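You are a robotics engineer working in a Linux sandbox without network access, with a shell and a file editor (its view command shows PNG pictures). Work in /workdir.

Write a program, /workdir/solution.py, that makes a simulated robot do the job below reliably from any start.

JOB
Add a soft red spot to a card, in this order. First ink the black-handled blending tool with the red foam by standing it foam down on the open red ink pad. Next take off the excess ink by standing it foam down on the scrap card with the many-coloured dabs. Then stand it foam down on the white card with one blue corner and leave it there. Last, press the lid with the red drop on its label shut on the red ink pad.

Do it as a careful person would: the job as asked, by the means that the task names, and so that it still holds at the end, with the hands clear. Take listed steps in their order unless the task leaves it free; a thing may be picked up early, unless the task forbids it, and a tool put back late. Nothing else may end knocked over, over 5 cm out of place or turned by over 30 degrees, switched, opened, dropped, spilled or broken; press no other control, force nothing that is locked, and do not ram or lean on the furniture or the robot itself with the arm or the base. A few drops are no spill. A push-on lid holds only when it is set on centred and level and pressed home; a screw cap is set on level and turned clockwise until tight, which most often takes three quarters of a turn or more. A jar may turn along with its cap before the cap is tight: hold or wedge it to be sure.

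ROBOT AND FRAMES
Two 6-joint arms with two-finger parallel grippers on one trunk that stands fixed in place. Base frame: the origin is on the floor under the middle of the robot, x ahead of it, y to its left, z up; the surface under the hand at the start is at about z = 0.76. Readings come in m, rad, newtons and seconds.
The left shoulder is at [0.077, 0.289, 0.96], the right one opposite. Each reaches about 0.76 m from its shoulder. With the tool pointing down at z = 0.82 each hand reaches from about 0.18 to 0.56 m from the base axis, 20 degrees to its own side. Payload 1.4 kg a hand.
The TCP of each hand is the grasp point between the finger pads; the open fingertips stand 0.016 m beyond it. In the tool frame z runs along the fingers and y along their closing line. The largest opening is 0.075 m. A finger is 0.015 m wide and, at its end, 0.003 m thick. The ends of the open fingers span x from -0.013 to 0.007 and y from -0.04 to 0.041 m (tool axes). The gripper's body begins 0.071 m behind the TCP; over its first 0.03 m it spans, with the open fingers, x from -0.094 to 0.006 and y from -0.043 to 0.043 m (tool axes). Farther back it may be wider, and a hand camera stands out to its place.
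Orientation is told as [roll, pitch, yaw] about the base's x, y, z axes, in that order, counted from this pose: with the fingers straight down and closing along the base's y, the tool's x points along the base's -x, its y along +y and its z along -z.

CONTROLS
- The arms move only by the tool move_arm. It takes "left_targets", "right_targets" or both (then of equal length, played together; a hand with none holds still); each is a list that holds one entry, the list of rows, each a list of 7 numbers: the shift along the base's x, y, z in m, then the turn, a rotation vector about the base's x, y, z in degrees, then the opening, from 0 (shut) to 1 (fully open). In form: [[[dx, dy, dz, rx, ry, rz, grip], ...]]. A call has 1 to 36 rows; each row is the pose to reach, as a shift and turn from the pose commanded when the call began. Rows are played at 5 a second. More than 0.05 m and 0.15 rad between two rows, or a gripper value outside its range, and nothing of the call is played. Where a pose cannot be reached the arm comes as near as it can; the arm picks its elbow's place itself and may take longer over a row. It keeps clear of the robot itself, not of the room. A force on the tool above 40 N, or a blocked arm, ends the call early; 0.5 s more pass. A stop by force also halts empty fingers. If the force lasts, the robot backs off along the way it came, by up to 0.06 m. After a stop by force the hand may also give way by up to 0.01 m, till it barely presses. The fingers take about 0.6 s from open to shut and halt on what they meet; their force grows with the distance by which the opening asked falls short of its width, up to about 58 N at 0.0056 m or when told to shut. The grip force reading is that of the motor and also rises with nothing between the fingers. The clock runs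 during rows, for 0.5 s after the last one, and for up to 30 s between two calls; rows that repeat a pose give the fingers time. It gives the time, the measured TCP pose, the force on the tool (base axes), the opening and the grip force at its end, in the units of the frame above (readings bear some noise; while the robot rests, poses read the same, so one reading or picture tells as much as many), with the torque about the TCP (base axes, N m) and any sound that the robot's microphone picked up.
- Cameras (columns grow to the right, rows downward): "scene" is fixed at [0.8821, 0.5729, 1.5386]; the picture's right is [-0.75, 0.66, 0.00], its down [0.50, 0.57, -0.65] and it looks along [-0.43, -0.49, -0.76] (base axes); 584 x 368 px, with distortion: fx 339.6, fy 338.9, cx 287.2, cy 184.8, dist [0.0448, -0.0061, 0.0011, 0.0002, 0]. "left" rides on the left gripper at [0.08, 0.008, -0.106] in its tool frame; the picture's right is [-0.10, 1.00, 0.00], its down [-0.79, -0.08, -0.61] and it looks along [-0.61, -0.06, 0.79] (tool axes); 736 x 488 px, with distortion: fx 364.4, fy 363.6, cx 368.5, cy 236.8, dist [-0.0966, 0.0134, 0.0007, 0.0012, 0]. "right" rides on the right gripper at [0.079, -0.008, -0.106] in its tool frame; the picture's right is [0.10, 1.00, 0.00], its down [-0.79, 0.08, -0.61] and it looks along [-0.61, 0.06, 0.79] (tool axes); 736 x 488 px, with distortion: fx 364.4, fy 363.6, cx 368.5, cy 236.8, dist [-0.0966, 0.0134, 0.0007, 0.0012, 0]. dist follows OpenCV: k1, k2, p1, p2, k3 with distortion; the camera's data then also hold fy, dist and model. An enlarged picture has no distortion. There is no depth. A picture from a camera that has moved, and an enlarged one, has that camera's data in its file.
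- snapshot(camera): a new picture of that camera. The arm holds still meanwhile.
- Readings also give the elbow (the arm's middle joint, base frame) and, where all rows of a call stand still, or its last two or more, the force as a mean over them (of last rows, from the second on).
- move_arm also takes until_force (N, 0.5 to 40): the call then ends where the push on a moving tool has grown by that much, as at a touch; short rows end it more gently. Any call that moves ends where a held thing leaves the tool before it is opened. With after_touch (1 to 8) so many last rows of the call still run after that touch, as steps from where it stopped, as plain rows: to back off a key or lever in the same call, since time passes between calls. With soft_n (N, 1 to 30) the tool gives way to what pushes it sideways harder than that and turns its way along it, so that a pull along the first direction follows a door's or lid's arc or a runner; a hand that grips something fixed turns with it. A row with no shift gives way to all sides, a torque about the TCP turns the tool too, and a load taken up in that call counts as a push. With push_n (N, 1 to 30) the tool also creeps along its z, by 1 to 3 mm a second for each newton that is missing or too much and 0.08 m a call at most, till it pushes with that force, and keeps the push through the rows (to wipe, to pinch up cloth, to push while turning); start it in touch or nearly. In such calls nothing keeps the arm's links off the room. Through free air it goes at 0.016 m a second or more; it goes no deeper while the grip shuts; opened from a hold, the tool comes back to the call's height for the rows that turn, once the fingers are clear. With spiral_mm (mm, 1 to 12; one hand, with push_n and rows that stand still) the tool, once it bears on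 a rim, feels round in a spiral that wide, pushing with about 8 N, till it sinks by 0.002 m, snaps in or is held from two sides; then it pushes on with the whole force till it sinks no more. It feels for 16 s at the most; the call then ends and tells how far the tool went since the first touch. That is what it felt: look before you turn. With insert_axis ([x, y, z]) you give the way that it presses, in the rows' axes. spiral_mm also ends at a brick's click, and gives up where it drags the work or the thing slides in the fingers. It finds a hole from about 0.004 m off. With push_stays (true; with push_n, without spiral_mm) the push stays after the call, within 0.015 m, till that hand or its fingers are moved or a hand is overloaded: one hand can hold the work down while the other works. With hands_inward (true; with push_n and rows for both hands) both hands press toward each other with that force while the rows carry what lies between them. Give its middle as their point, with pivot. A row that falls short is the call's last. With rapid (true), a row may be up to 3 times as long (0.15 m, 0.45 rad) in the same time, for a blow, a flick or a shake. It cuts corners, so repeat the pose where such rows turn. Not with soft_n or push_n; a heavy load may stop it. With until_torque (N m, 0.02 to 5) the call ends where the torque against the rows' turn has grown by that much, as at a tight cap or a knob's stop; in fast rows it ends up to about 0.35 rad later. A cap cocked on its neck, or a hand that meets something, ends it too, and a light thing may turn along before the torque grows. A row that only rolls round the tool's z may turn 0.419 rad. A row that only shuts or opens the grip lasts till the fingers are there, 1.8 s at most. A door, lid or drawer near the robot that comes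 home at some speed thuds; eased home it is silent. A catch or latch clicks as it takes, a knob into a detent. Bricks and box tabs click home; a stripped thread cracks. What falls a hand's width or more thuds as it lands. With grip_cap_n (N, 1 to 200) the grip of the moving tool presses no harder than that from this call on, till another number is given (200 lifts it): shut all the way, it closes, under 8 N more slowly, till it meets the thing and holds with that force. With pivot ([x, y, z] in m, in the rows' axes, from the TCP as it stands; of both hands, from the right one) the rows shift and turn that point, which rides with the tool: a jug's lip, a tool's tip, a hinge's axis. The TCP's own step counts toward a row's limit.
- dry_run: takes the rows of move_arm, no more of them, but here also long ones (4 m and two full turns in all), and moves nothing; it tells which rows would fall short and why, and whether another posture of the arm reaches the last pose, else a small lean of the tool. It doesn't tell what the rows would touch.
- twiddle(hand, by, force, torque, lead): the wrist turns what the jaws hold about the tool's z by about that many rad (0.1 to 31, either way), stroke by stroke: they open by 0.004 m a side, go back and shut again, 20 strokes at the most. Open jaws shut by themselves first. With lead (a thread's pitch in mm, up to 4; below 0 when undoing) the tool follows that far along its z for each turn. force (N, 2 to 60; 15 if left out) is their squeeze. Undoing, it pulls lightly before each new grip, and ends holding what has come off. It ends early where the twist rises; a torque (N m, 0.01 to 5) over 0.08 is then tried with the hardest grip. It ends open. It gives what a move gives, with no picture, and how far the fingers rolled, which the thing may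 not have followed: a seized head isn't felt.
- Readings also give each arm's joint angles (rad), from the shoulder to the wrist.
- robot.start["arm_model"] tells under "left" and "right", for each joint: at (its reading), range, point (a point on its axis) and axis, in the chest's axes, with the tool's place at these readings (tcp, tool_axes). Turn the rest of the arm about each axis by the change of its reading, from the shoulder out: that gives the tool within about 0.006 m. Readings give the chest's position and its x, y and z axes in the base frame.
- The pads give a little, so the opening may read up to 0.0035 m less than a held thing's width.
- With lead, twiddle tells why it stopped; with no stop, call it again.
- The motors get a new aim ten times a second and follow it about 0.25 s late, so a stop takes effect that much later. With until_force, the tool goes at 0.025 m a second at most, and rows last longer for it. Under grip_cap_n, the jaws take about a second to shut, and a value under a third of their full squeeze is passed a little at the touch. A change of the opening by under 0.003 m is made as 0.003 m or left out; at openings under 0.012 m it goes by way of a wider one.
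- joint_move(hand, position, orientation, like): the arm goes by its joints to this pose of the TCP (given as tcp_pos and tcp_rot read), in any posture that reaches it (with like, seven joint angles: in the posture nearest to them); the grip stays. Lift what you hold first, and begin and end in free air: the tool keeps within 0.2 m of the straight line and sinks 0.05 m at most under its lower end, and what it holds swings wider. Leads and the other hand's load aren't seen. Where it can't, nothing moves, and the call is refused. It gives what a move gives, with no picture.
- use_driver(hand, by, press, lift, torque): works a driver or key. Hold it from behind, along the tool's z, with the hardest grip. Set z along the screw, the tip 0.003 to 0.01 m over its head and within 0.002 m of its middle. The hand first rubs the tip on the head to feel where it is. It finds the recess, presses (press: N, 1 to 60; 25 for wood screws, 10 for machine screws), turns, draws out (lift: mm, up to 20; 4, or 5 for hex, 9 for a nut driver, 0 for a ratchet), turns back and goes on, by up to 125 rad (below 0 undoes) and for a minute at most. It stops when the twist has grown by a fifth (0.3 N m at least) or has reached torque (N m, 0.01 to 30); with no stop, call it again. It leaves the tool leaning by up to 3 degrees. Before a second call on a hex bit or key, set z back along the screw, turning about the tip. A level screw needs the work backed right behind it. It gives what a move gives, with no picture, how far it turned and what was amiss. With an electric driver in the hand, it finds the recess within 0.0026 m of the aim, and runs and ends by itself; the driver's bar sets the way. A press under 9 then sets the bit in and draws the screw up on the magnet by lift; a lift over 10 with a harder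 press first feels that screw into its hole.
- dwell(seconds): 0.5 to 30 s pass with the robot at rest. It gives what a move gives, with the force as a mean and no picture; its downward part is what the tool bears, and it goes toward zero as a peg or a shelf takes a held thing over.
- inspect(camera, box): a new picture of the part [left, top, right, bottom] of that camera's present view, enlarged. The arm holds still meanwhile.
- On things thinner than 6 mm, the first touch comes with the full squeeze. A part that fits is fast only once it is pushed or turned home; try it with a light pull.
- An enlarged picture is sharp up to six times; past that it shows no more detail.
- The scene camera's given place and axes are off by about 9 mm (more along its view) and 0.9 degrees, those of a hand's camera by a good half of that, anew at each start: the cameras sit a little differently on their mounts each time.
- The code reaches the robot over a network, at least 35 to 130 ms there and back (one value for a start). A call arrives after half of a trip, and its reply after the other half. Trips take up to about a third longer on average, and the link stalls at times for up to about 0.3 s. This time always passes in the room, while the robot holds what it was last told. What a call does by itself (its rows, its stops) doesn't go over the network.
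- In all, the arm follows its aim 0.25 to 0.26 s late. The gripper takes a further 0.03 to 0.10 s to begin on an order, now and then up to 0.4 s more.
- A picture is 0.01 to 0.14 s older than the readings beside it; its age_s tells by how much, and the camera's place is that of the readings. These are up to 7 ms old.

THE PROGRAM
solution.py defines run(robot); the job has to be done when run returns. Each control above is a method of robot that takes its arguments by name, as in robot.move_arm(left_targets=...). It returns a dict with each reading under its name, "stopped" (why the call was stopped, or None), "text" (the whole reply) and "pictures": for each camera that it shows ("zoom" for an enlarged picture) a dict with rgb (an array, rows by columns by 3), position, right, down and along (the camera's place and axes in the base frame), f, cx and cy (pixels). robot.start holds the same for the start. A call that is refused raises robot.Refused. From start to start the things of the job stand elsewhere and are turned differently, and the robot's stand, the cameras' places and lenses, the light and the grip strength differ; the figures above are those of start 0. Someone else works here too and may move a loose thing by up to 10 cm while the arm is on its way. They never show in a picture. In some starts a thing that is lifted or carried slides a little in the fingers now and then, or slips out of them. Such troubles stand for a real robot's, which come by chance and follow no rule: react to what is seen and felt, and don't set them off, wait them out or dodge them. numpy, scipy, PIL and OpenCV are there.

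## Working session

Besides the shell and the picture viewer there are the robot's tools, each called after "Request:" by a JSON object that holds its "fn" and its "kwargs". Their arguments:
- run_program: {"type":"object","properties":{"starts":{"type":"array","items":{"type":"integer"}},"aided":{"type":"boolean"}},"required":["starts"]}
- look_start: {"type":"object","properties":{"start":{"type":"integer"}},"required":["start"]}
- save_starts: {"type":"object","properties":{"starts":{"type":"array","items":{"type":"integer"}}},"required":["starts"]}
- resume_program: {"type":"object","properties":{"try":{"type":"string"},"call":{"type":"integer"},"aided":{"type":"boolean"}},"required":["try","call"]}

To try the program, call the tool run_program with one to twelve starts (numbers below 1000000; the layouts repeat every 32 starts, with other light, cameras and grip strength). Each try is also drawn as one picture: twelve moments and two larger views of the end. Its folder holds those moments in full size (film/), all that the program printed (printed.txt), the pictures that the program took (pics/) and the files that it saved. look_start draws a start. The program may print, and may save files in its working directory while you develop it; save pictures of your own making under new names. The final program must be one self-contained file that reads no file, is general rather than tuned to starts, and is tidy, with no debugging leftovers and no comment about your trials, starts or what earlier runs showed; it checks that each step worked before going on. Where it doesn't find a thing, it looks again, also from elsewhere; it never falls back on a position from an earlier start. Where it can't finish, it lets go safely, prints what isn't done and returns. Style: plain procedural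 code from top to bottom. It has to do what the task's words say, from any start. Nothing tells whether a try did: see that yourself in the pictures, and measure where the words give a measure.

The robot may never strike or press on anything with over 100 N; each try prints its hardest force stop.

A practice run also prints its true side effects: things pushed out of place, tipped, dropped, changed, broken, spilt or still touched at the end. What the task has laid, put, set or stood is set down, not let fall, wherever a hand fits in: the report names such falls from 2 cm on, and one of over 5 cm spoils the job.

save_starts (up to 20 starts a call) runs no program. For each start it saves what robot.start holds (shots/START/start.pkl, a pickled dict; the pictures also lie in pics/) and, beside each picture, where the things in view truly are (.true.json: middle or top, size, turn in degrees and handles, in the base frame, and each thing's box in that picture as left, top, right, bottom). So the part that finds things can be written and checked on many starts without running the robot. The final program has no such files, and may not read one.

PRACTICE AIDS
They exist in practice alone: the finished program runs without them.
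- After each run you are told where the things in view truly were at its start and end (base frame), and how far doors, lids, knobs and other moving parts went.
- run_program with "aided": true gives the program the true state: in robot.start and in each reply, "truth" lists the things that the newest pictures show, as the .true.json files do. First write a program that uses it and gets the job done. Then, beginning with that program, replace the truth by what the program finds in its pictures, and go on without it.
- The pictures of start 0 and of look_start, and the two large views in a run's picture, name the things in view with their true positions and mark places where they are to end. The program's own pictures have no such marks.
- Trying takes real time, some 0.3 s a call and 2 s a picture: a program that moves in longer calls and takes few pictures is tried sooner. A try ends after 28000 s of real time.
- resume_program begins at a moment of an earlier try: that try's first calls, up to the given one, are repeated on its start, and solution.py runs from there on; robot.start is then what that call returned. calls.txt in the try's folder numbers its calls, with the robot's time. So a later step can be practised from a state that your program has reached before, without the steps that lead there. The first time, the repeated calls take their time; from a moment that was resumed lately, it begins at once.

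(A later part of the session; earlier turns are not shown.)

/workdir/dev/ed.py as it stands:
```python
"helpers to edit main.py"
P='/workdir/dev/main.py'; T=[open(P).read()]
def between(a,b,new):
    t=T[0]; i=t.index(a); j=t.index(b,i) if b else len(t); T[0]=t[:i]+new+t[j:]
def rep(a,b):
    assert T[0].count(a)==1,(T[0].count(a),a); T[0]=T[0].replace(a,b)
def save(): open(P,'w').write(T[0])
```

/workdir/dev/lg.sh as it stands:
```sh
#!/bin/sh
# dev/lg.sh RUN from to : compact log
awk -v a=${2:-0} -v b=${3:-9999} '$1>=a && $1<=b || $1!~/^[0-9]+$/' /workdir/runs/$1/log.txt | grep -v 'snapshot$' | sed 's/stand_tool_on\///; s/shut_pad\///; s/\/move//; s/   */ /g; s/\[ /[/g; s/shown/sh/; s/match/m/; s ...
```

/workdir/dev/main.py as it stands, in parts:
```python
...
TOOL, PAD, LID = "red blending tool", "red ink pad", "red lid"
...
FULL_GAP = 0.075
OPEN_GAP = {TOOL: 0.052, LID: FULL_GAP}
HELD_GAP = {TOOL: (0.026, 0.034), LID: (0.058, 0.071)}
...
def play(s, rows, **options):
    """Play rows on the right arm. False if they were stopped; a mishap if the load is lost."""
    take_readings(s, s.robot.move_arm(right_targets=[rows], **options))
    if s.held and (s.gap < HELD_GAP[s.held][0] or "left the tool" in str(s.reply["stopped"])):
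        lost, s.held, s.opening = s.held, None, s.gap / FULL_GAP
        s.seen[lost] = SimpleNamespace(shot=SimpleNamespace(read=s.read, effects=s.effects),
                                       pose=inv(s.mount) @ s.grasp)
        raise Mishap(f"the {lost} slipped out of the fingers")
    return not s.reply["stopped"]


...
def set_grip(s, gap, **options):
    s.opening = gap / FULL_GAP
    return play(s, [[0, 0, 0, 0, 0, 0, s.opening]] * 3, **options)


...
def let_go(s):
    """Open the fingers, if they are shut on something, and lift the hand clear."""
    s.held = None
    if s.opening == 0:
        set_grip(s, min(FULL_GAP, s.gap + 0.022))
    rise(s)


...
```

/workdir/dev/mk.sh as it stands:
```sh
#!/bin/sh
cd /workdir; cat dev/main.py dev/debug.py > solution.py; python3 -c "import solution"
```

View /workdir/runs/017_start21/film.png

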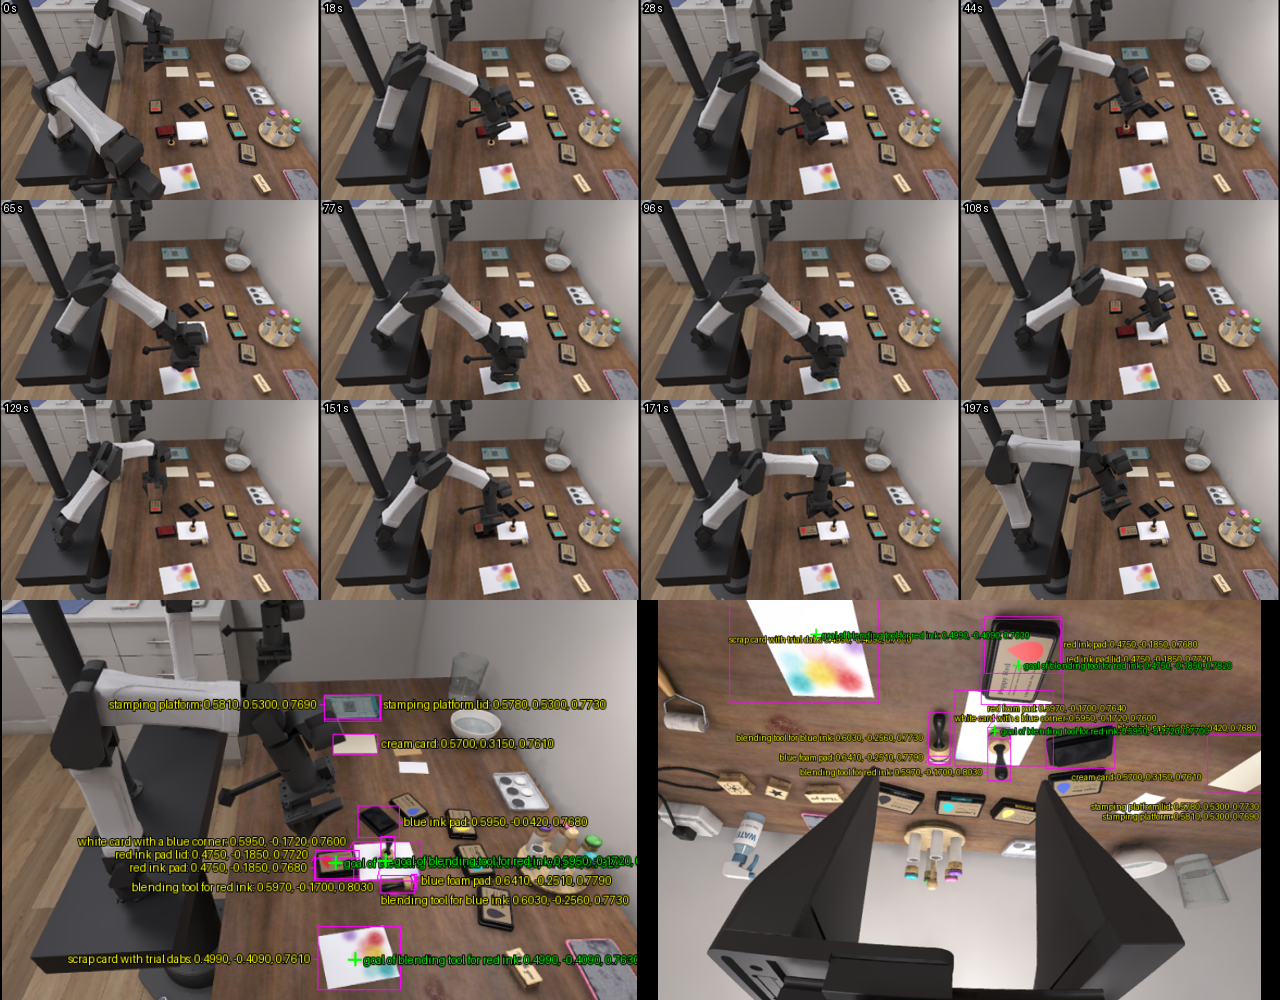

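```bash
cd /workdir && cp dev/main.py dev/main_v1.py; sh dev/lg.sh 017_start21 9 200 | cut -c1-150
```

```text
 9 no fit white card [599. -173.5 0. ]
 9 no fit white card [602. -206.8 0. ]
 9 no fit white card [563.5 -203.3 0. ]
 9 pad [467.5 -170.1 -1. ] yaw -172.5 tilt 2.1 sh 0.76 m 0.87 
 9 lid [411.9 2.9 1. ] yaw -88.2 tilt 1.2 sh 1.00 m 1.00 
 9 tool [486.3 -244.6 -7.1] yaw 1.4 tilt 1.7 sh 1.00 m 0.97 
 9 scrap card [499.8 -405.2 2.3] yaw 10.0 tilt 0.3 sh 0.98 m 1.00 
 9 white card [579.8 -167. 1.3] yaw 2.0 tilt 0.2 sh 0.91 m 0.95 
 9 pad [457.9 -175.3 -3.3] yaw -172.3 tilt 0.6 sh 1.00 m 0.87 
 9 no fit lid [412.9 -1.3 0. ]
 9 tool [480. -253.1 -2.2] yaw 3.3 tilt 1.1 sh 1.00 m 1.00 
 9 scrap card [505.2 -406. -0.8] yaw 9.6 tilt 0.4 sh 1.00 m 1.00 
 9 white card [587.5 -169.2 0.6] yaw 1.1 tilt 0.4 sh 1.00 m 0.97 
 9 pad [464.7 -177.3 -1.9] yaw -173.3 tilt 0.3 sh 1.00 m 0.91 
 9 lid [418.9 -5. -3.3] yaw -89.1 tilt 0.5 sh 1.00 m 1.00 
 9 tool [481.6 -254.6 1.8] yaw 1.7 tilt 0.7 sh 1.00 m 1.00 
 9 scrap card [499.7 -403.6 -0.1] yaw 8.8 tilt 0.8 sh 0.39 m 1.00 
 9 white card [586.8 -168.3 0.2] yaw 0.6 tilt 1.3 sh 0.69 m 0.99 
 9 pad [464.7 -176.2 -1.8] yaw -173.5 tilt 0.5 sh 1.00 m 0.91 
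 9 lid [419.6 -6.3 -0.7] yaw -89.5 tilt 0.8 sh 1.00 m 0.99 
 9 tool [484.5 -254.3 -3.3] yaw 5.9 tilt 1.8 sh 1.00 m 1.00 
 11 transfer/pick/set_grip t13 tip [332. -122.9 226.5] d [0 0 0] F [-3. -3. -2.] gap 52.0 0N 
 12 transfer/pick/hover/travel t15 tip [482.3 -251.2 115.7] d [147.8 -131.8 -110.4] F [-3. 0. -0.] gap 52.0 0N 
 13 transfer/pick/hover/settle t16 tip [488.1 -251.8 106.8] d [2.2 -3.1 -12.1] F [1. 0. 2.] gap 52.0 0N 
 14 tool [482.7 -258.2 2.3] yaw 2.6 tilt 0.3 sh 1.00 m 1.00 
 15 transfer/pick/lower t18 tip [482.8 -257. 82.2] d [-5.3 -5.8 -25. ] F [5. 0. 1.] gap 52.0 0N 
 16 transfer/pick/lower t19 tip [482.8 -259.7 58.2] d [-0.2 -1.1 -25. ] F [-2. -1. 2.] gap 52.0 0N 
 17 transfer/pick/lower t20 tip [481.3 -259.8 38.9] d [-0.1 1.3 -18.9] F [-0. -0. 2.] gap 52.0 0N 
 18 tool [481.8 -257.8 2.1] yaw 5.5 tilt 0.9 sh 1.00 m 0.94 
 19 transfer/pick/lower t21 tip [482.8 -258. 31.8] d [1.3 2.2 -8. ] F [0. -0. 2.] gap 52.0 0N 
 20 transfer/pick/lower t22 tip [480.5 -257.7 23.4] d [-0.8 0.3 -8. ] F [-1. 0. 2.] gap 52.0 0N 
 21 transfer/pick/lower t23 tip [481.4 -257.7 15.3] d [1.4 0. -8. ] F [-1. -1. 1.] gap 52.0 0N 
 22 transfer/pick/lower t24 tip [484.7 -257.7 10. ] d [0.4 0. -6.2] F [0. -1. 1.] gap 52.0 0N 
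 23 tool [480.8 -256.5 2.9] yaw 3.6 tilt 0.2 sh 0.86 m 0.93 
 24 transfer/pick/set_grip t27 tip [483.9 -258.3 8.7] d [0 0 0] F [1. 0. 0.] gap 30.2 18N {'grip_cap_n': 22} 
 25 tool [481.7 -258.7 3.7] yaw 2.1 tilt 1.1 sh 0.65 m 1.00 inhand [3.4 -0. 22.4] 
 26 transfer/carry_over/settle t28 tip [476.7 -256.9 30.2] d [-0.5 2.1 34.4] F [0. -1. -3.] gap 30.2 18N 
 27 transfer/carry_over/settle t29 tip [484.1 -255.2 42.4] d [5.8 0.5 11.9] F [0. -1. -3.] gap 30.2 17N 
 28 transfer/glance_at t31 tip [468.6 -178.7 46. ] d [-16.9 77.9 -0.1] F [2. 0. -1.] gap 30.2 18N 
 29 tool [466.5 -179.6 41. ] yaw 14.5 tilt 0.3 sh 0.65 m 0.99 inhand [3.3 0.1 22.7] 
 29 pad [465.8 -178.4 1.6] yaw -173.6 tilt 0.5 sh 0.83 m 0.98 
 30 tool [466.9 -179.1 39.9] yaw 13.1 tilt 0.2 sh 0.65 m 0.99 inhand [3.3 0.1 22.7] 
 31 transfer/set_down/lower t32 tip [471.7 -176.3 42. ] d [-0.5 1.2 -10. ] F [1. 1. 1.] gap 30.2 18N 
 32 transfer/set_down/lower t34 tip [468.7 -176.8 33.8] d [-3.1 -1.1 -10. ] F [-2. -1. 2.] gap 30.2 18N 
 33 transfer/set_down/lower t35 tip [468. -178.9 24.5] d [-0.3 -0.7 -9.1] F [-1. 0. 0.] gap 30.1 18N 
 34 transfer/set_down/push t39 tip [469.1 -177.7 23.7] d [0 0 0] F [0. -0. 5.] gap 30.1 18N {'push_n': 2, 'insert_axis': [0, 0, -1]} 
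 35 tool [465.7 -178.9 17.3] yaw 13.0 tilt 2.0 sh 0.68 m 1.00 inhand [4.9 0. 23.3] 
 36 transfer/let_go/set_grip t41 tip [469.6 -177.9 24.7] d [0 0 0] F [0. -1. 0.] gap 52.1 0N 
 37 transfer/let_go/rise t42 tip [464. -179.5 95.5] d [0. 0. 92.4] F [1. -0. -2.] gap 52.1 0N 
 38 transfer/let_go/rise t44 tip [463.2 -179.6 117.1] d [0. 0. 21.3] F [0. -0. -2.] gap 52.1 0N 
 39 tool [466.7 -178.3 19.7] yaw 11.7 tilt 0.6 sh 1.00 m 0.96 
 39 pad [467. -177.9 0.8] yaw -173.7 tilt 0.3 sh 0.63 m 0.93 
 41 transfer/pick/set_grip t45 tip [463.3 -179.5 117.2] d [0 0 0] F [0. -0. -2.] gap 52.1 0N 
 42 transfer/pick/hover/travel t46 tip [468.1 -178.5 130.5] d [2.4 0.7 9.1] F [4. 1. 1.] gap 52.1 0N 
 43 tool [467.3 -178.9 18.9] yaw 17.3 tilt 0.4 sh 1.00 m 0.93 
 44 transfer/pick/lower t47 tip [470.5 -176.1 114.9] d [-0.4 0.5 -25. ] F [-1. 0. 2.] gap 52.1 0N 
 45 transfer/pick/lower t49 tip [466.6 -177. 89.2] d [-2.7 -2.6 -25. ] F [2. 2. 2.] gap 52.1 0N 
 46 transfer/pick/lower t50 tip [467.4 -178.2 65.4] d [0.6 -1.9 -25. ] F [-0. -0. 3.] gap 52.1 0N 
 47 transfer/pick/lower t51 tip [467.5 -178.9 55.6] d [-0.1 -0.7 -9.4] F [-0. 1. 1.] gap 52.1 0N 
 48 tool [467.2 -180.5 17.4] yaw 21.4 tilt 0.6 sh 1.00 m 0.98 
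 49 transfer/pick/lower t52 tip [467.3 -179.4 47.6] d [-0.1 -1. -8. ] F [-0. -0. 2.] gap 52.1 0N 
 50 transfer/pick/lower t53 tip [467.6 -180.2 39.9] d [-0.2 -1. -8. ] F [-0. 0. 2.] gap 52.1 0N 
 51 transfer/pick/lower t54 tip [468. -181. 31.] d [-0.4 -0.2 -8. ] F [-0. -0. 2.] gap 52.1 0N 
 52 transfer/pick/lower t55 tip [465.3 -181.7 22.7] d [-0.7 0.4 -6.6] F [-3. -0. 1.] gap 52.1 0N 
 53 tool [466.1 -180.7 17.4] yaw 22.9 tilt 0.3 sh 0.81 m 0.93 
 54 transfer/pick/set_grip t58 tip [466.8 -183.2 22.5] d [0 0 0] F [-1. 1. 1.] gap 30.4 18N {'grip_cap_n': 22} 
 55 tool [467.1 -183.5 18.1] yaw 22.5 tilt 0.6 sh 0.64 m 0.99 inhand [1. 0.1 22.9] 
 56 transfer/carry_over/settle t60 tip [459.9 -182.7 33. ] d [-0.7 2.9 20. ] F [-4. -2. -2.] gap 30.4 18N 
 57 transfer/carry_over/settle t60 tip [464.7 -181.2 40.4] d [5.4 1.7 8.8] F [6. 1. -3.] gap 30.4 18N 
 58 transfer/glance_at t65 tip [507. -396. 51.3] d [34.9 -219.3 1.6] F [-6. 1. 0.] gap 30.2 18N 
 59 tool [506.6 -396.2 47.3] yaw -5.9 tilt 3.0 sh 0.65 m 0.99 inhand [1.1 0. 22.2] 
 59 scrap card [501.1 -412. 1.3] yaw 8.3 tilt 0.4 sh 0.56 m 1.00 
 60 transfer/carry_over/settle t67 tip [500.4 -412. 42.4] d [-4.4 -15.5 -9. ] F [-8. 3. 1.] gap 30.2 18N 
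 61 tool [500.5 -411.6 38.6] yaw -6.4 tilt 0.4 sh 0.65 m 0.97 inhand [1. -0. 22.2] 
 62 transfer/set_down/lower t68 tip [503.1 -412.9 35.8] d [0.6 -0.2 -10. ] F [-6. 1. 1.] gap 30.2 18N 
 63 transfer/set_down/lower t69 tip [500.4 -412.5 26. ] d [-1.9 0.9 -10. ] F [3. -0. 0.] gap 30.2 18N 
 64 transfer/set_down/lower t70 tip [499.1 -412. 14.3] d [0.7 0.6 -10. ] F [-3. 1. 1.] gap 30.2 18N 
 65 transfer/set_down/lower t72 tip [502. -413.1 9.8] d [1.8 0.1 -5.2] F [-1. -0. 1.] gap 30.2 18N 
 66 transfer/set_down/push t75 tip [503.8 -413. 6.4] d [0 0 0] F [-4. 1. 5.] gap 30.2 18N {'push_n': 2, 'insert_axis': [0, 0, -1]} 
 67 tool [503.8 -412.8 2.1] yaw -5.9 tilt 1.1 sh 0.65 m 0.97 inhand [0.8 0. 22.3] 
 68 transfer/let_go/set_grip t77 tip [504. -413.1 7.2] d [0 0 0] F [1. -0. 1.] gap 52.2 0N 
 69 transfer/let_go/rise t79 tip [497.1 -411.3 95.5] d [0. 0. 109.9] F [-0. 1. -4.] gap 52.2 0N 
 70 transfer/let_go/rise t80 tip [497.5 -410.8 116.1] d [0. 0. 21.3] F [0. -0. -2.] gap 52.2 0N 
 71 tool [505.5 -413.4 4.1] yaw -8.3 tilt 0.5 sh 1.00 m 0.93 
 71 scrap card [501.5 -411.4 2.4] yaw 8.5 tilt 0.2 sh 0.55 m 1.00 
 73 transfer/pick/set_grip t82 tip [497.6 -410.9 116.2] d [0 0 0] F [-0. 0. -2.] gap 52.2 0N 
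 74 transfer/pick/hover/travel t82 tip [507.9 -414.2 122.2] d [7. -2.1 0.6] F [8. -2. 1.] gap 52.2 0N 
 75 transfer/pick/hover/settle t83 tip [505.9 -413.3 112.1] d [-2.4 0.9 -11.1] F [4. -1. 1.] gap 52.2 0N 
 76 tool [505.6 -413.4 3.6] yaw -9.9 tilt 0.6 sh 1.00 m 0.97 
 77 transfer/pick/lower t85 tip [508. -414.8 96.3] d [0.2 -0.3 -25. ] F [-0. -1. 2.] gap 52.2 0N 
 78 transfer/pick/lower t86 tip [503.7 -414.1 67.7] d [-2. 1.3 -25. ] F [1. -0. -0.] gap 52.2 0N 
 79 transfer/pick/lower t88 tip [506.3 -414.3 45.7] d [1.8 0.7 -25. ] F [-1. -0. 1.] gap 52.2 0N 
 80 transfer/pick/lower t89 tip [506.4 -413.7 40.7] d [-0.8 1. -5. ] F [1. -0. 2.] gap 52.2 0N 
 81 tool [505.2 -412.7 2.5] yaw -11.1 tilt 0.8 sh 1.00 m 0.90 
 82 transfer/pick/lower t90 tip [505. -412.9 32. ] d [-1.1 1.1 -8. ] F [0. -0. 2.] gap 52.2 0N 
 83 transfer/pick/lower t91 tip [504.6 -412.7 24.8] d [0.2 0.3 -8. ] F [1. -1. 1.] gap 52.2 0N 
 84 transfer/pick/lower t92 tip [505.5 -412.6 16.6] d [0.6 0.1 -8. ] F [-2. -1. 2.] gap 52.2 0N 
 85 transfer/pick/lower t93 tip [506.7 -413. 8.9] d [-0.3 -0. -7.1] F [-0. -0. 2.] gap 52.2 0N 
 86 tool [504.5 -412. 2.5] yaw -14.8 tilt 0.8 sh 0.83 m 0.98 
 87 transfer/pick/set_grip t96 tip [506.7 -412.1 8.4] d [0 0 0] F [-0. -0. 2.] gap 30.4 18N {'grip_cap_n': 22} 
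 88 tool [504.3 -411.6 2.8] yaw -18.0 tilt 1.4 sh 0.66 m 1.00 inhand [3.8 0. 23.1] 
 89 transfer/carry_over/settle t97 tip [500.9 -410.3 30.5] d [0.6 -0.8 35.3] F [6. -1. -3.] gap 30.4 18N 
 90 transfer/carry_over/settle t98 tip [507. -411.3 43.1] d [5.3 -2.3 12.5] F [9. -2. -2.] gap 30.4 18N 
 91 transfer/glance_at t102 tip [592.8 -173. 56. ] d [83.1 240.1 0. ] F [-6. -2. -0.] gap 30.4 18N 
 92 tool [590.3 -174.4 50.3] yaw 10.7 tilt 1.1 sh 0.66 m 1.00 inhand [3.8 -0. 23.1] 
 92 white card [591.2 -172.4 1.1] yaw 0.5 tilt 0.6 sh 0.57 m 0.98 
 93 transfer/carry_over/settle t103 tip [593.4 -171.7 43.8] d [1.3 2. -12.2] F [-15. -3. -0.] gap 30.4 18N 
 94 tool [591. -172.6 38.3] yaw 10.0 tilt 0.3 sh 0.66 m 1.00 inhand [3.9 -0. 23. ] 
 95 transfer/set_down/lower t104 tip [595.9 -171.2 33.4] d [0.2 0.2 -10. ] F [9. 1. 0.] gap 30.4 18N 
 96 transfer/set_down/lower t106 tip [591.3 -171.9 21. ] d [-2.4 -0.7 -10. ] F [-2. 0. 1.] gap 30.4 18N 
 97 transfer/set_down/lower t107 tip [595.6 -171.3 14.1] d [1.9 0.1 -10. ] F [5. 1. 2.] gap 30.4 17N 
 98 transfer/set_down/lower t108 tip [594.1 -171.8 10.2] d [-2. -0.4 -3.3] F [6. 2. -0.] gap 30.4 18N 
 99 transfer/set_down/push t112 tip [594.9 -169.6 7.3] d [0 0 0] F [-6. -2. 5.] gap 30.4 18N {'push_n': 2, 'insert_axis': [0, 0, -1]} 
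100 tool [592.5 -170.9 1.6] yaw 10.9 tilt 0.8 sh 0.66 m 1.00 inhand [3.8 -0. 23. ] 
101 transfer/let_go/set_grip t114 tip [595. -170.6 8.5] d [0 0 0] F [-0. -0. 0.] gap 52.3 0N 
102 transfer/let_go/rise t116 tip [588.9 -171.6 91.1] d [0. 0. 108.7] F [-1. 0. -2.] gap 52.3 0N 
103 transfer/let_go/rise t117 tip [592.7 -170.7 135.6] d [0. 0. 25.9] F [-8. -1. -1.] gap 52.3 0N 
104 tool [594.1 -170.1 3.4] yaw 8.7 tilt 0.1 sh 1.00 m 0.95 
104 white card [593.3 -171.9 1.2] yaw 0.7 tilt 1.2 sh 0.49 m 0.99 
105 find/set_grip t120 tip [592.7 -172.3 131.9] d [0 0 0] F [-7. -1. -2.] gap 75.0 0N 
106 find/travel t122 tip [330.7 -118.2 212.6] d [-257.9 53.1 89.2] F [4. 2. 1.] gap 75.0 0N 
107 pad [465.8 -176. -0.9] yaw -173.7 tilt 0.2 sh 1.00 m 0.89 
109 transfer/pick/set_grip t123 tip [330.6 -118.1 212.7] d [0 0 0] F [4. 2. 1.] gap 75.0 0N 
110 transfer/pick/hover/travel t126 tip [420.2 -9.8 121.9] d [91.4 112.4 -96.7] F [-5. -6. -2.] gap 75.0 0N 
111 transfer/pick/hover/settle t127 tip [422. -7.3 105.4] d [1.1 4. -20.5] F [0. 0. 2.] gap 75.0 0N 
112 lid [418.9 -6.2 1.6] yaw -89.5 tilt 0.6 sh 1.00 m 0.91 
113 transfer/pick/lower t129 tip [419.4 -3.6 80. ] d [-3.3 2.9 -25. ] F [0. -1. 1.] gap 75.0 0N 
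114 transfer/pick/lower t130 tip [418.5 -3.7 53. ] d [-0.3 -1.7 -25. ] F [1. 1. 1.] gap 75.0 0N 
115 transfer/pick/lower t131 tip [419.1 -4.2 35.2] d [0.7 -1.7 -19.6] F [-2. -2. 0.] gap 75.0 0N 
116 lid [420.3 -7.1 0.8] yaw -89.8 tilt 0.7 sh 1.00 m 0.98 
117 transfer/pick/lower t132 tip [417.2 -5.6 25. ] d [0.5 -1.5 -8. ] F [-6. -4. -0.] gap 75.0 0N 
118 transfer/pick/lower t134 tip [420.1 -6.1 17.9] d [3.1 -0.8 -8. ] F [-2. -1. 1.] gap 75.0 0N 
119 transfer/pick/lower t134 tip [421.3 -5.4 11. ] d [0.4 -0.3 -8. ] F [-1. 0. 1.] gap 75.0 0N 
120 transfer/pick/lower t136 tip [419.6 -7.1 1.5] d [-0.8 -0.9 -8. ] F [-5. -4. 1.] gap 75.0 0N 
121 lid [420.6 -7. 0.3] yaw -90.1 tilt 0.7 sh 1.00 m 0.96 
122 transfer/pick/set_grip t138 tip [419.3 -6. 0.4] d [0 0 0] F [-6. -6. 1.] gap 68.4 18N {'grip_cap_n': 22} 
123 lid [420.3 -6.7 0.3] yaw -90.1 tilt 0.3 sh 0.91 m 0.98 inhand [-1.4 0.3 19.2] 
124 transfer/carry_over/settle t139 tip [417.1 -9.7 24.1] d [0.4 0.3 37.7] F [5. 5. -1.] gap 68.4 18N 
125 transfer/carry_over/settle t140 tip [421.6 -6.6 39.1] d [3.5 1.5 14.1] F [4. 4. -1.] gap 68.4 18N 
126 transfer/glance_at t144 tip [457.1 -88.6 39.9] d [34.9 -84.7 -0.9] F [5. 2. -0.] gap 68.4 18N 
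127 lid [457.9 -88.6 39.6] yaw -173.9 tilt 1.0 sh 0.91 m 0.98 inhand [-1.4 0.3 19.3] 
127 pad [466.2 -179.7 -0.7] yaw -174.2 tilt 0.7 sh 0.92 m 0.94 
128 transfer/hook_lid/settle t145 tip [434.1 -154. 42.5] d [-24. -65.1 0.3] F [5. 3. -0.] gap 68.4 17N 
129 transfer/hook_lid/lower t146 tip [437.5 -159.8 41.6] d [3.9 -4.7 -5. ] F [-1. 1. -0.] gap 68.4 18N 
130 transfer/hook_lid/lower t147 tip [440.5 -159.2 40.5] d [1.5 0.2 -5. ] F [-6. -1. -0.] gap 68.4 18N 
131 transfer/hook_lid/lower t148 tip [441. -160.1 35. ] d [-0. -1.5 -5. ] F [-10. -4. 2.] gap 68.4 17N 
132 transfer/hook_lid/lower t149 tip [444.5 -167.1 29.3] d [5.2 -5.6 -5. ] F [-5. -1. 0.] gap 68.4 18N 
133 transfer/hook_lid/lower t150 tip [454.3 -170.3 24.9] d [7.8 -3.8 -5. ] F [-5. -1. 1.] gap 68.4 17N 
134 transfer/hook_lid/lower t152 tip [456.3 -174.8 19.4] d [3.1 -4.4 -5. ] F [-5. -1. 0.] gap 68.4 18N 
135 transfer/hook_lid/lower t152 tip [464.9 -179.5 14.9] d [7. -4.9 -5. ] F [0. 1. 0.] gap 68.3 17N 
136 transfer/hook_lid/lower t154 tip [466.2 -180.8 13.4] d [2.6 -3.5 -4.3] F [-5. -1. 1.] gap 68.2 18N 
137 transfer/hook_lid/lower t154 tip [466.4 -181.2 13.2] d [1.1 -2. -2.9] F [-1. -0. 4.] gap 68.2 18N 
138 transfer/hook_lid/lower t156 tip [466.7 -181.5 11. ] d [0.9 -1.7 -2.7] F [-6. -2. 6.] gap 68.2 18N 
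139 transfer/hook_lid t157 tip [475.5 -185.8 7.1] d [5. -5.5 -9.1] F [-6. -0. 4.] gap 68.2 18N 
140 transfer/hook_lid/push t161 tip [475.7 -185.7 7. ] d [0 0 0] F [-6. -1. 5.] gap 68.2 18N {'push_n': 2, 'insert_axis': [0, 0, -1]} 
141 lid [476.6 -185.7 4.4] yaw -174.7 tilt 0.8 sh 0.93 m 0.83 inhand [-1.5 0.3 21.6] 
142 transfer/let_go/set_grip t163 tip [475.4 -185. 8.1] d [0 0 0] F [2. 1. 0.] gap 75.0 0N 
143 transfer/let_go/rise t165 tip [469.7 -190. 90. ] d [0. 0. 107.9] F [0. 0. -2.] gap 75.0 0N 
144 transfer/let_go/rise t166 tip [472.3 -189.1 117.6] d [0. 0. 26.] F [2. 2. -2.] gap 75.0 0N 
145 lid [475.5 -185.9 6.3] yaw -174.6 tilt 1.2 sh 1.00 m 0.96 
147 press_lid/set_grip t171 tip [472.7 -189.3 121.1] d [0 0 0] F [-0. 1. -2.] gap 21.6 0N 
148 press_lid/lower t172 tip [476.8 -187.2 97.5] d [2.6 3. -30. ] F [3. 0. 1.] gap 21.6 0N 
149 press_lid/lower t174 tip [478.2 -185.4 71.5] d [-1.1 1.1 -30. ] F [0. 1. 2.] gap 21.6 0N 
150 press_lid/lower t175 tip [474. -186. 50.2] d [-2.3 -0.4 -21.2] F [-3. -0. 1.] gap 21.6 0N 
151 press_lid/lower t176 tip [476. -185.8 40.5] d [1.4 0.1 -10. ] F [-3. -1. 1.] gap 21.6 0N 
152 press_lid/lower t178 tip [476.6 -185.6 30.7] d [-0.6 -0.1 -10. ] F [0. 0. 2.] gap 21.6 0N 
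153 press_lid/lower t179 tip [475.2 -185.7 24.2] d [-1. -0.3 -6.4] F [-1. -0. 2.] gap 21.6 0N 
154 press_lid/push t182 tip [475.8 -185.3 17.1] d [0 0 0] F [-0. 1. 14.] gap 21.6 0N {'push_n': 15, 'insert_axis': [0, 0, -1]} 
155 press_lid/push t186 tip [475.5 -185.4 14.5] d [0 0 0] F [-5. -2. 24.] gap 21.6 0N {'push_n': 24, 'insert_axis': [0, 0, -1]} heard=snap
156 press_lid/push t189 tip [475.7 -185.5 17.9] d [0 0 0] F [1. 1. 7.] gap 21.6 0N {'push_n': 1, 'insert_axis': [0, 0, -1]} 
157 press_lid/rise t191 tip [469.3 -187.2 88.7] d [0. 0. 98.1] F [1. 0. -2.] gap 21.6 0N 
158 press_lid/rise t192 tip [470. -187.1 117.2] d [0. 0. 27.4] F [1. -1. -2.] gap 21.6 0N 
159 press_lid/set_grip t194 tip [470.4 -187.1 117.9] d [0 0 0] F [3. 1. -0.] gap 74.8 0N 
160 lid [475.1 -184.7 5.3] yaw -174.4 tilt 1.5 sh 1.00 m 0.95 
161 find/set_grip t195 tip [470.5 -187.1 118. ] d [0 0 0] F [4. 0. -1.] gap 74.8 0N 
162 find/travel t197 tip [404.7 -259.2 224.9] d [-77.5 -73.5 100.8] F [3. 1. 3.] gap 74.8 0N 
163 tool [599. -171.6 2.3] yaw 13.3 tilt 0.2 sh 1.00 m 1.00 
164 white card [596.2 -173.6 2.7] yaw 2.0 tilt 0.5 sh 0.72 m 0.99 
164 >> Done: the tool is inked and blotted and stands on the white card; the pad is shut.
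```

```bash
cd /workdir && grep -h -B3 -A8 'left the tool' runs/0*/log.txt | sed 's/   */ /g' | cut -c1-220 | head -60
```

```text
108 shut_lid/take_view snapshot
108 red lid [416.1 -8.5 21.8] yaw -89.2 tilt 1.7 shown 0.91 match 0.95 inhand [ 1.1 0.1 21. ] | true [418. -13. 28.] y-90.0 t2
108 >> lifted 0.0682 True
109 shut_lid/move t111 tip [ 344.2 -123.8 45.2] d [ -99.4 -164. 13.3] F [-4. -2. -0.] gap 50.2 0N stopped in row 13 (right hand): the held thing left the tool; the commanded pose is now the measured one
110 shut_lid/settle/move t113 tip [ 314.9 -170.2 39.4] d [-27.2 -47.6 -5.1] F [-2. -0. -0.] gap 20.2 0N 
111 shut_lid/settle/move t114 tip [ 317.4 -171.1 39.1] d [ 2.2 -1. 0.7] F [-2. -0. -1.] gap 0.0 7N 
112 shut_lid/take_view snapshot
112 no fit red lid [ 316.1 -170.7 34.4]
112 no fit red ink pad [ 316.3 -170.8 0. ]
112 no fit red ink pad [ 316.9 -171.9 -0. ]
112 >> over 0.035 0.0 False False
113 shut_lid/settle/move t116 tip [ 322.3 -168.7 32.9] d [ 0.1 -0. -12.4] F [ 0. -1. 1.] gap 0.0 6N 
--
108 shut_pad/set_on/settle/move t113 tip [415.5 -6.8 29.9] d [-0. 0.1 37.5] F [-2. -1. -2.] gap 68.1 18N 
109 shut_pad/set_on/take_view snapshot
109 red lid [417.1 -6.5 28.3] yaw -89.6 tilt 1.1 shown 0.91 match 0.98 inhand [ 0.2 0.1 20.5] | true [419. -12. 35.] y-90.0 t1
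110 shut_pad/set_on/glance_at/move t116 tip [382.7 -42.3 39.2] d [-73. -83.7 9.7] F [-3. -4. -0.] gap 44.1 0N stopped in row 8 (right hand): the held thing left the tool; the commanded pose is now the measured one
111 shut_pad/let_go/set_grip t118 tip [383. -42.4 39.3] d [0 0 0] F [-0. -1. -0.] gap 75.0 0N 
112 shut_pad/let_go/rise/move t119 tip [381.4 -44.3 109.7] d [ 0. 0. 76.7] F [-0. -2. -3.] gap 75.0 0N 
112 >> again
113 shut_pad/find/set_grip t120 tip [381.5 -44.2 109.8] d [0 0 0] F [-1. -0. -2.] gap 75.0 0N 
114 shut_pad/find/travel/move t122 tip [421.5 -56.1 204.4] d [ 30.6 -19.5 88.5] F [4. 4. 3.] gap 75.0 0N 
115 shut_pad/find/take_view snapshot
115 no fit red lid [417.1 -6.5 28.3]
116 shut_pad/find/travel/move t124 tip [ 333.4 -119.3 219.5] d [-85.8 -61. 17.6] F [1. 2. 1.] gap 75.0 0N 
--
135 shut_pad/pick/set_grip t142 tip [389.4 -33.6 2.2] d [0 0 0] F [-6. -5. 0.] gap 68.1 17N {'grip_cap_n': 22} 
136 shut_pad/pick/take_view snapshot
136 red lid [389.4 -34.7 -0.3] yaw -125.3 tilt 0.4 shown 0.92 match 0.97 inhand [ 2.1 0.1 21.7] | true [391. -39. 7.] y-125.0 t0
137 shut_pad/set_on/settle/move t144 tip [386.4 -35.9 31.2] d [-0.1 0.1 38.3] F [ 2. 2. -1.] gap 54.1 0N stopped in row 4 (right hand): the held thing left the tool; the commanded pose is now the measured one
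138 shut_pad/let_go/set_grip t146 tip [387.2 -35.4 29.9] d [0 0 0] F [2. 3. 0.] gap 75.0 0N 
139 shut_pad/let_go/rise/move t147 tip [383.6 -39. 109.3] d [ 0. 0. 86.1] F [ 1. 0. -2.] gap 75.0 0N 
139 >> again
140 shut_pad/find/set_grip t148 tip [383.7 -39. 109.4] d [0 0 0] F [ 0. -0. -3.] gap 75.0 0N 
141 shut_pad/find/travel/move t150 tip [420.9 -55.5 200.9] d [ 28.2 -24.9 88.8] F [ 0. 0. -1.] gap 75.0 0N 
142 shut_pad/find/take_view snapshot
142 no fit red lid [389.4 -34.7 -0.3]
143 shut_pad/find/travel/move t152 tip [ 332.4 -119.2 221.7] d [-85.5 -61.4 20.9] F [ 1. 0. -1.] gap 75.0 0N 
--
182 set_on/settle/move t204 tip [ 411.7 -180.4 45.4] d [ 79. -20.4 3.5] F [-4. -0. -1.] gap 68.3 20N 
183 set_on/take_view snapshot
183 red lid [ 412. -180.5 41.7] yaw -107.5 tilt 1.0 shown 0.92 match 0.89 inhand [ 0.2 0.2 22.8] | true [ 411. -182. 49.] y-107.0 t1
184 set_on/lower/move t206 tip [ 412. -184.7 40.7] d [ 0.4 -3.5 -5. ] F [ 4. 2. -1.] gap 41.0 0N stopped in row 2 (right hand): the held thing left the tool; the commanded pose is now the measured one
185 set_on/push t209 tip [ 414.6 -184. 24.1] d [0 0 0] F [-0. 1. 4.] gap 0.0 32N {'push_n': 2, 'insert_axis': [0, 0, -1]} 
186 set_on/take_view snapshot
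187 let_go/set_grip t211 tip [ 417.4 -184.3 23. ] d [0 0 0] F [-0. 0. 3.] gap 74.5 0N 
188 let_go/rise/move t213 tip [ 409.8 -188.3 99.7] d [ 0. 0. 93.1] F [ 0. 2. -2.] gap 74.5 0N 
189 let_go/rise/move t214 tip [ 410.9 -188. 116.5] d [ 0. 0. 16.3] F [-1. -0. -2.] gap 74.5 0N 
189 >> placed False {'name': 'red ink pad lid', 'centre': [0.398, -0.183, 0.775], 'size': [0.096, 0.069, 0.014], 'yaw': -102.0, 'tilt': 4, 'foot_top_z': [0.765, 0.785]} {'name': 'red ink pad', 'centre': [0.4, -0.18, 0.76
190 take_view snapshot
190 no fit red lid [ 412. -180.5 41.7]
--
 36 set_on/lower_lid/settle/move t37 tip [ 451.2 -157.4 50.1] d [116.1 1.4 -2.1] F [-6. -3. 1.] gap 67.9 19N 
 37 set_on/lower_lid/lower/move t38 tip [ 452.3 -159.2 44.1] d [ 1.3 -2.7 -5. ] F [-7. -2. -0.] gap 67.9 18N 
 38 set_on/lower_lid/lower/move t39 tip [ 441.3 -167.8 29.7] d [-7.6 -5.7 -5. ] F [ 5. 2. -2.] gap 67.9 18N 
 39 set_on/lower_lid/lower/move t41 tip [ 428.3 -177.5 28.2] d [-14.4 -8.2 -5. ] F [-1. 0. 2.] gap 30.0 0N stopped in row 3 (right hand): the held thing left the tool; the commanded pose is now the measured one
 40 set_on/push t45 tip [ 424.2 -179. 29.7] d [0 0 0] F [-0. -1. 4.] gap 0.0 0N {'push_n': 2, 'insert_axis': [0, 0, -1]} 
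 41 set_on/take_view snapshot
 42 let_go/set_grip t47 tip [ 421.3 -182.8 33.4] d [0 0 0] F [-1. 0. 6.] gap 74.9 0N 
 43 let_go/rise/move t48 tip [ 427.2 -179.6 94.2] d [ 0. 0. 83.] F [ 0. -0. -2.] gap 74.9 0N 
```

```bash
cd /workdir && grep -l 'left the tool' runs/0*/log.txt; PYTHONPATH=dev python3 - <<'E'
from ed import *
rep("        lost, s.held, s.opening = s.held, None, s.gap / FULL_GAP\n","        lost, s.held = s.held, None\n")
rep("        set_grip(s, min(FULL_GAP, s.gap + 0.022))","        set_grip(s, FULL_GAP if s.gap > HELD_GAP[TOOL][1] else OPEN_GAP[TOOL])")
save()
E
sh dev/mk.sh
```

```text
runs/006_start0/log.txt
runs/008_start0/log.txt
runs/009_start2/log.txt
runs/011_start2/log.txt
```

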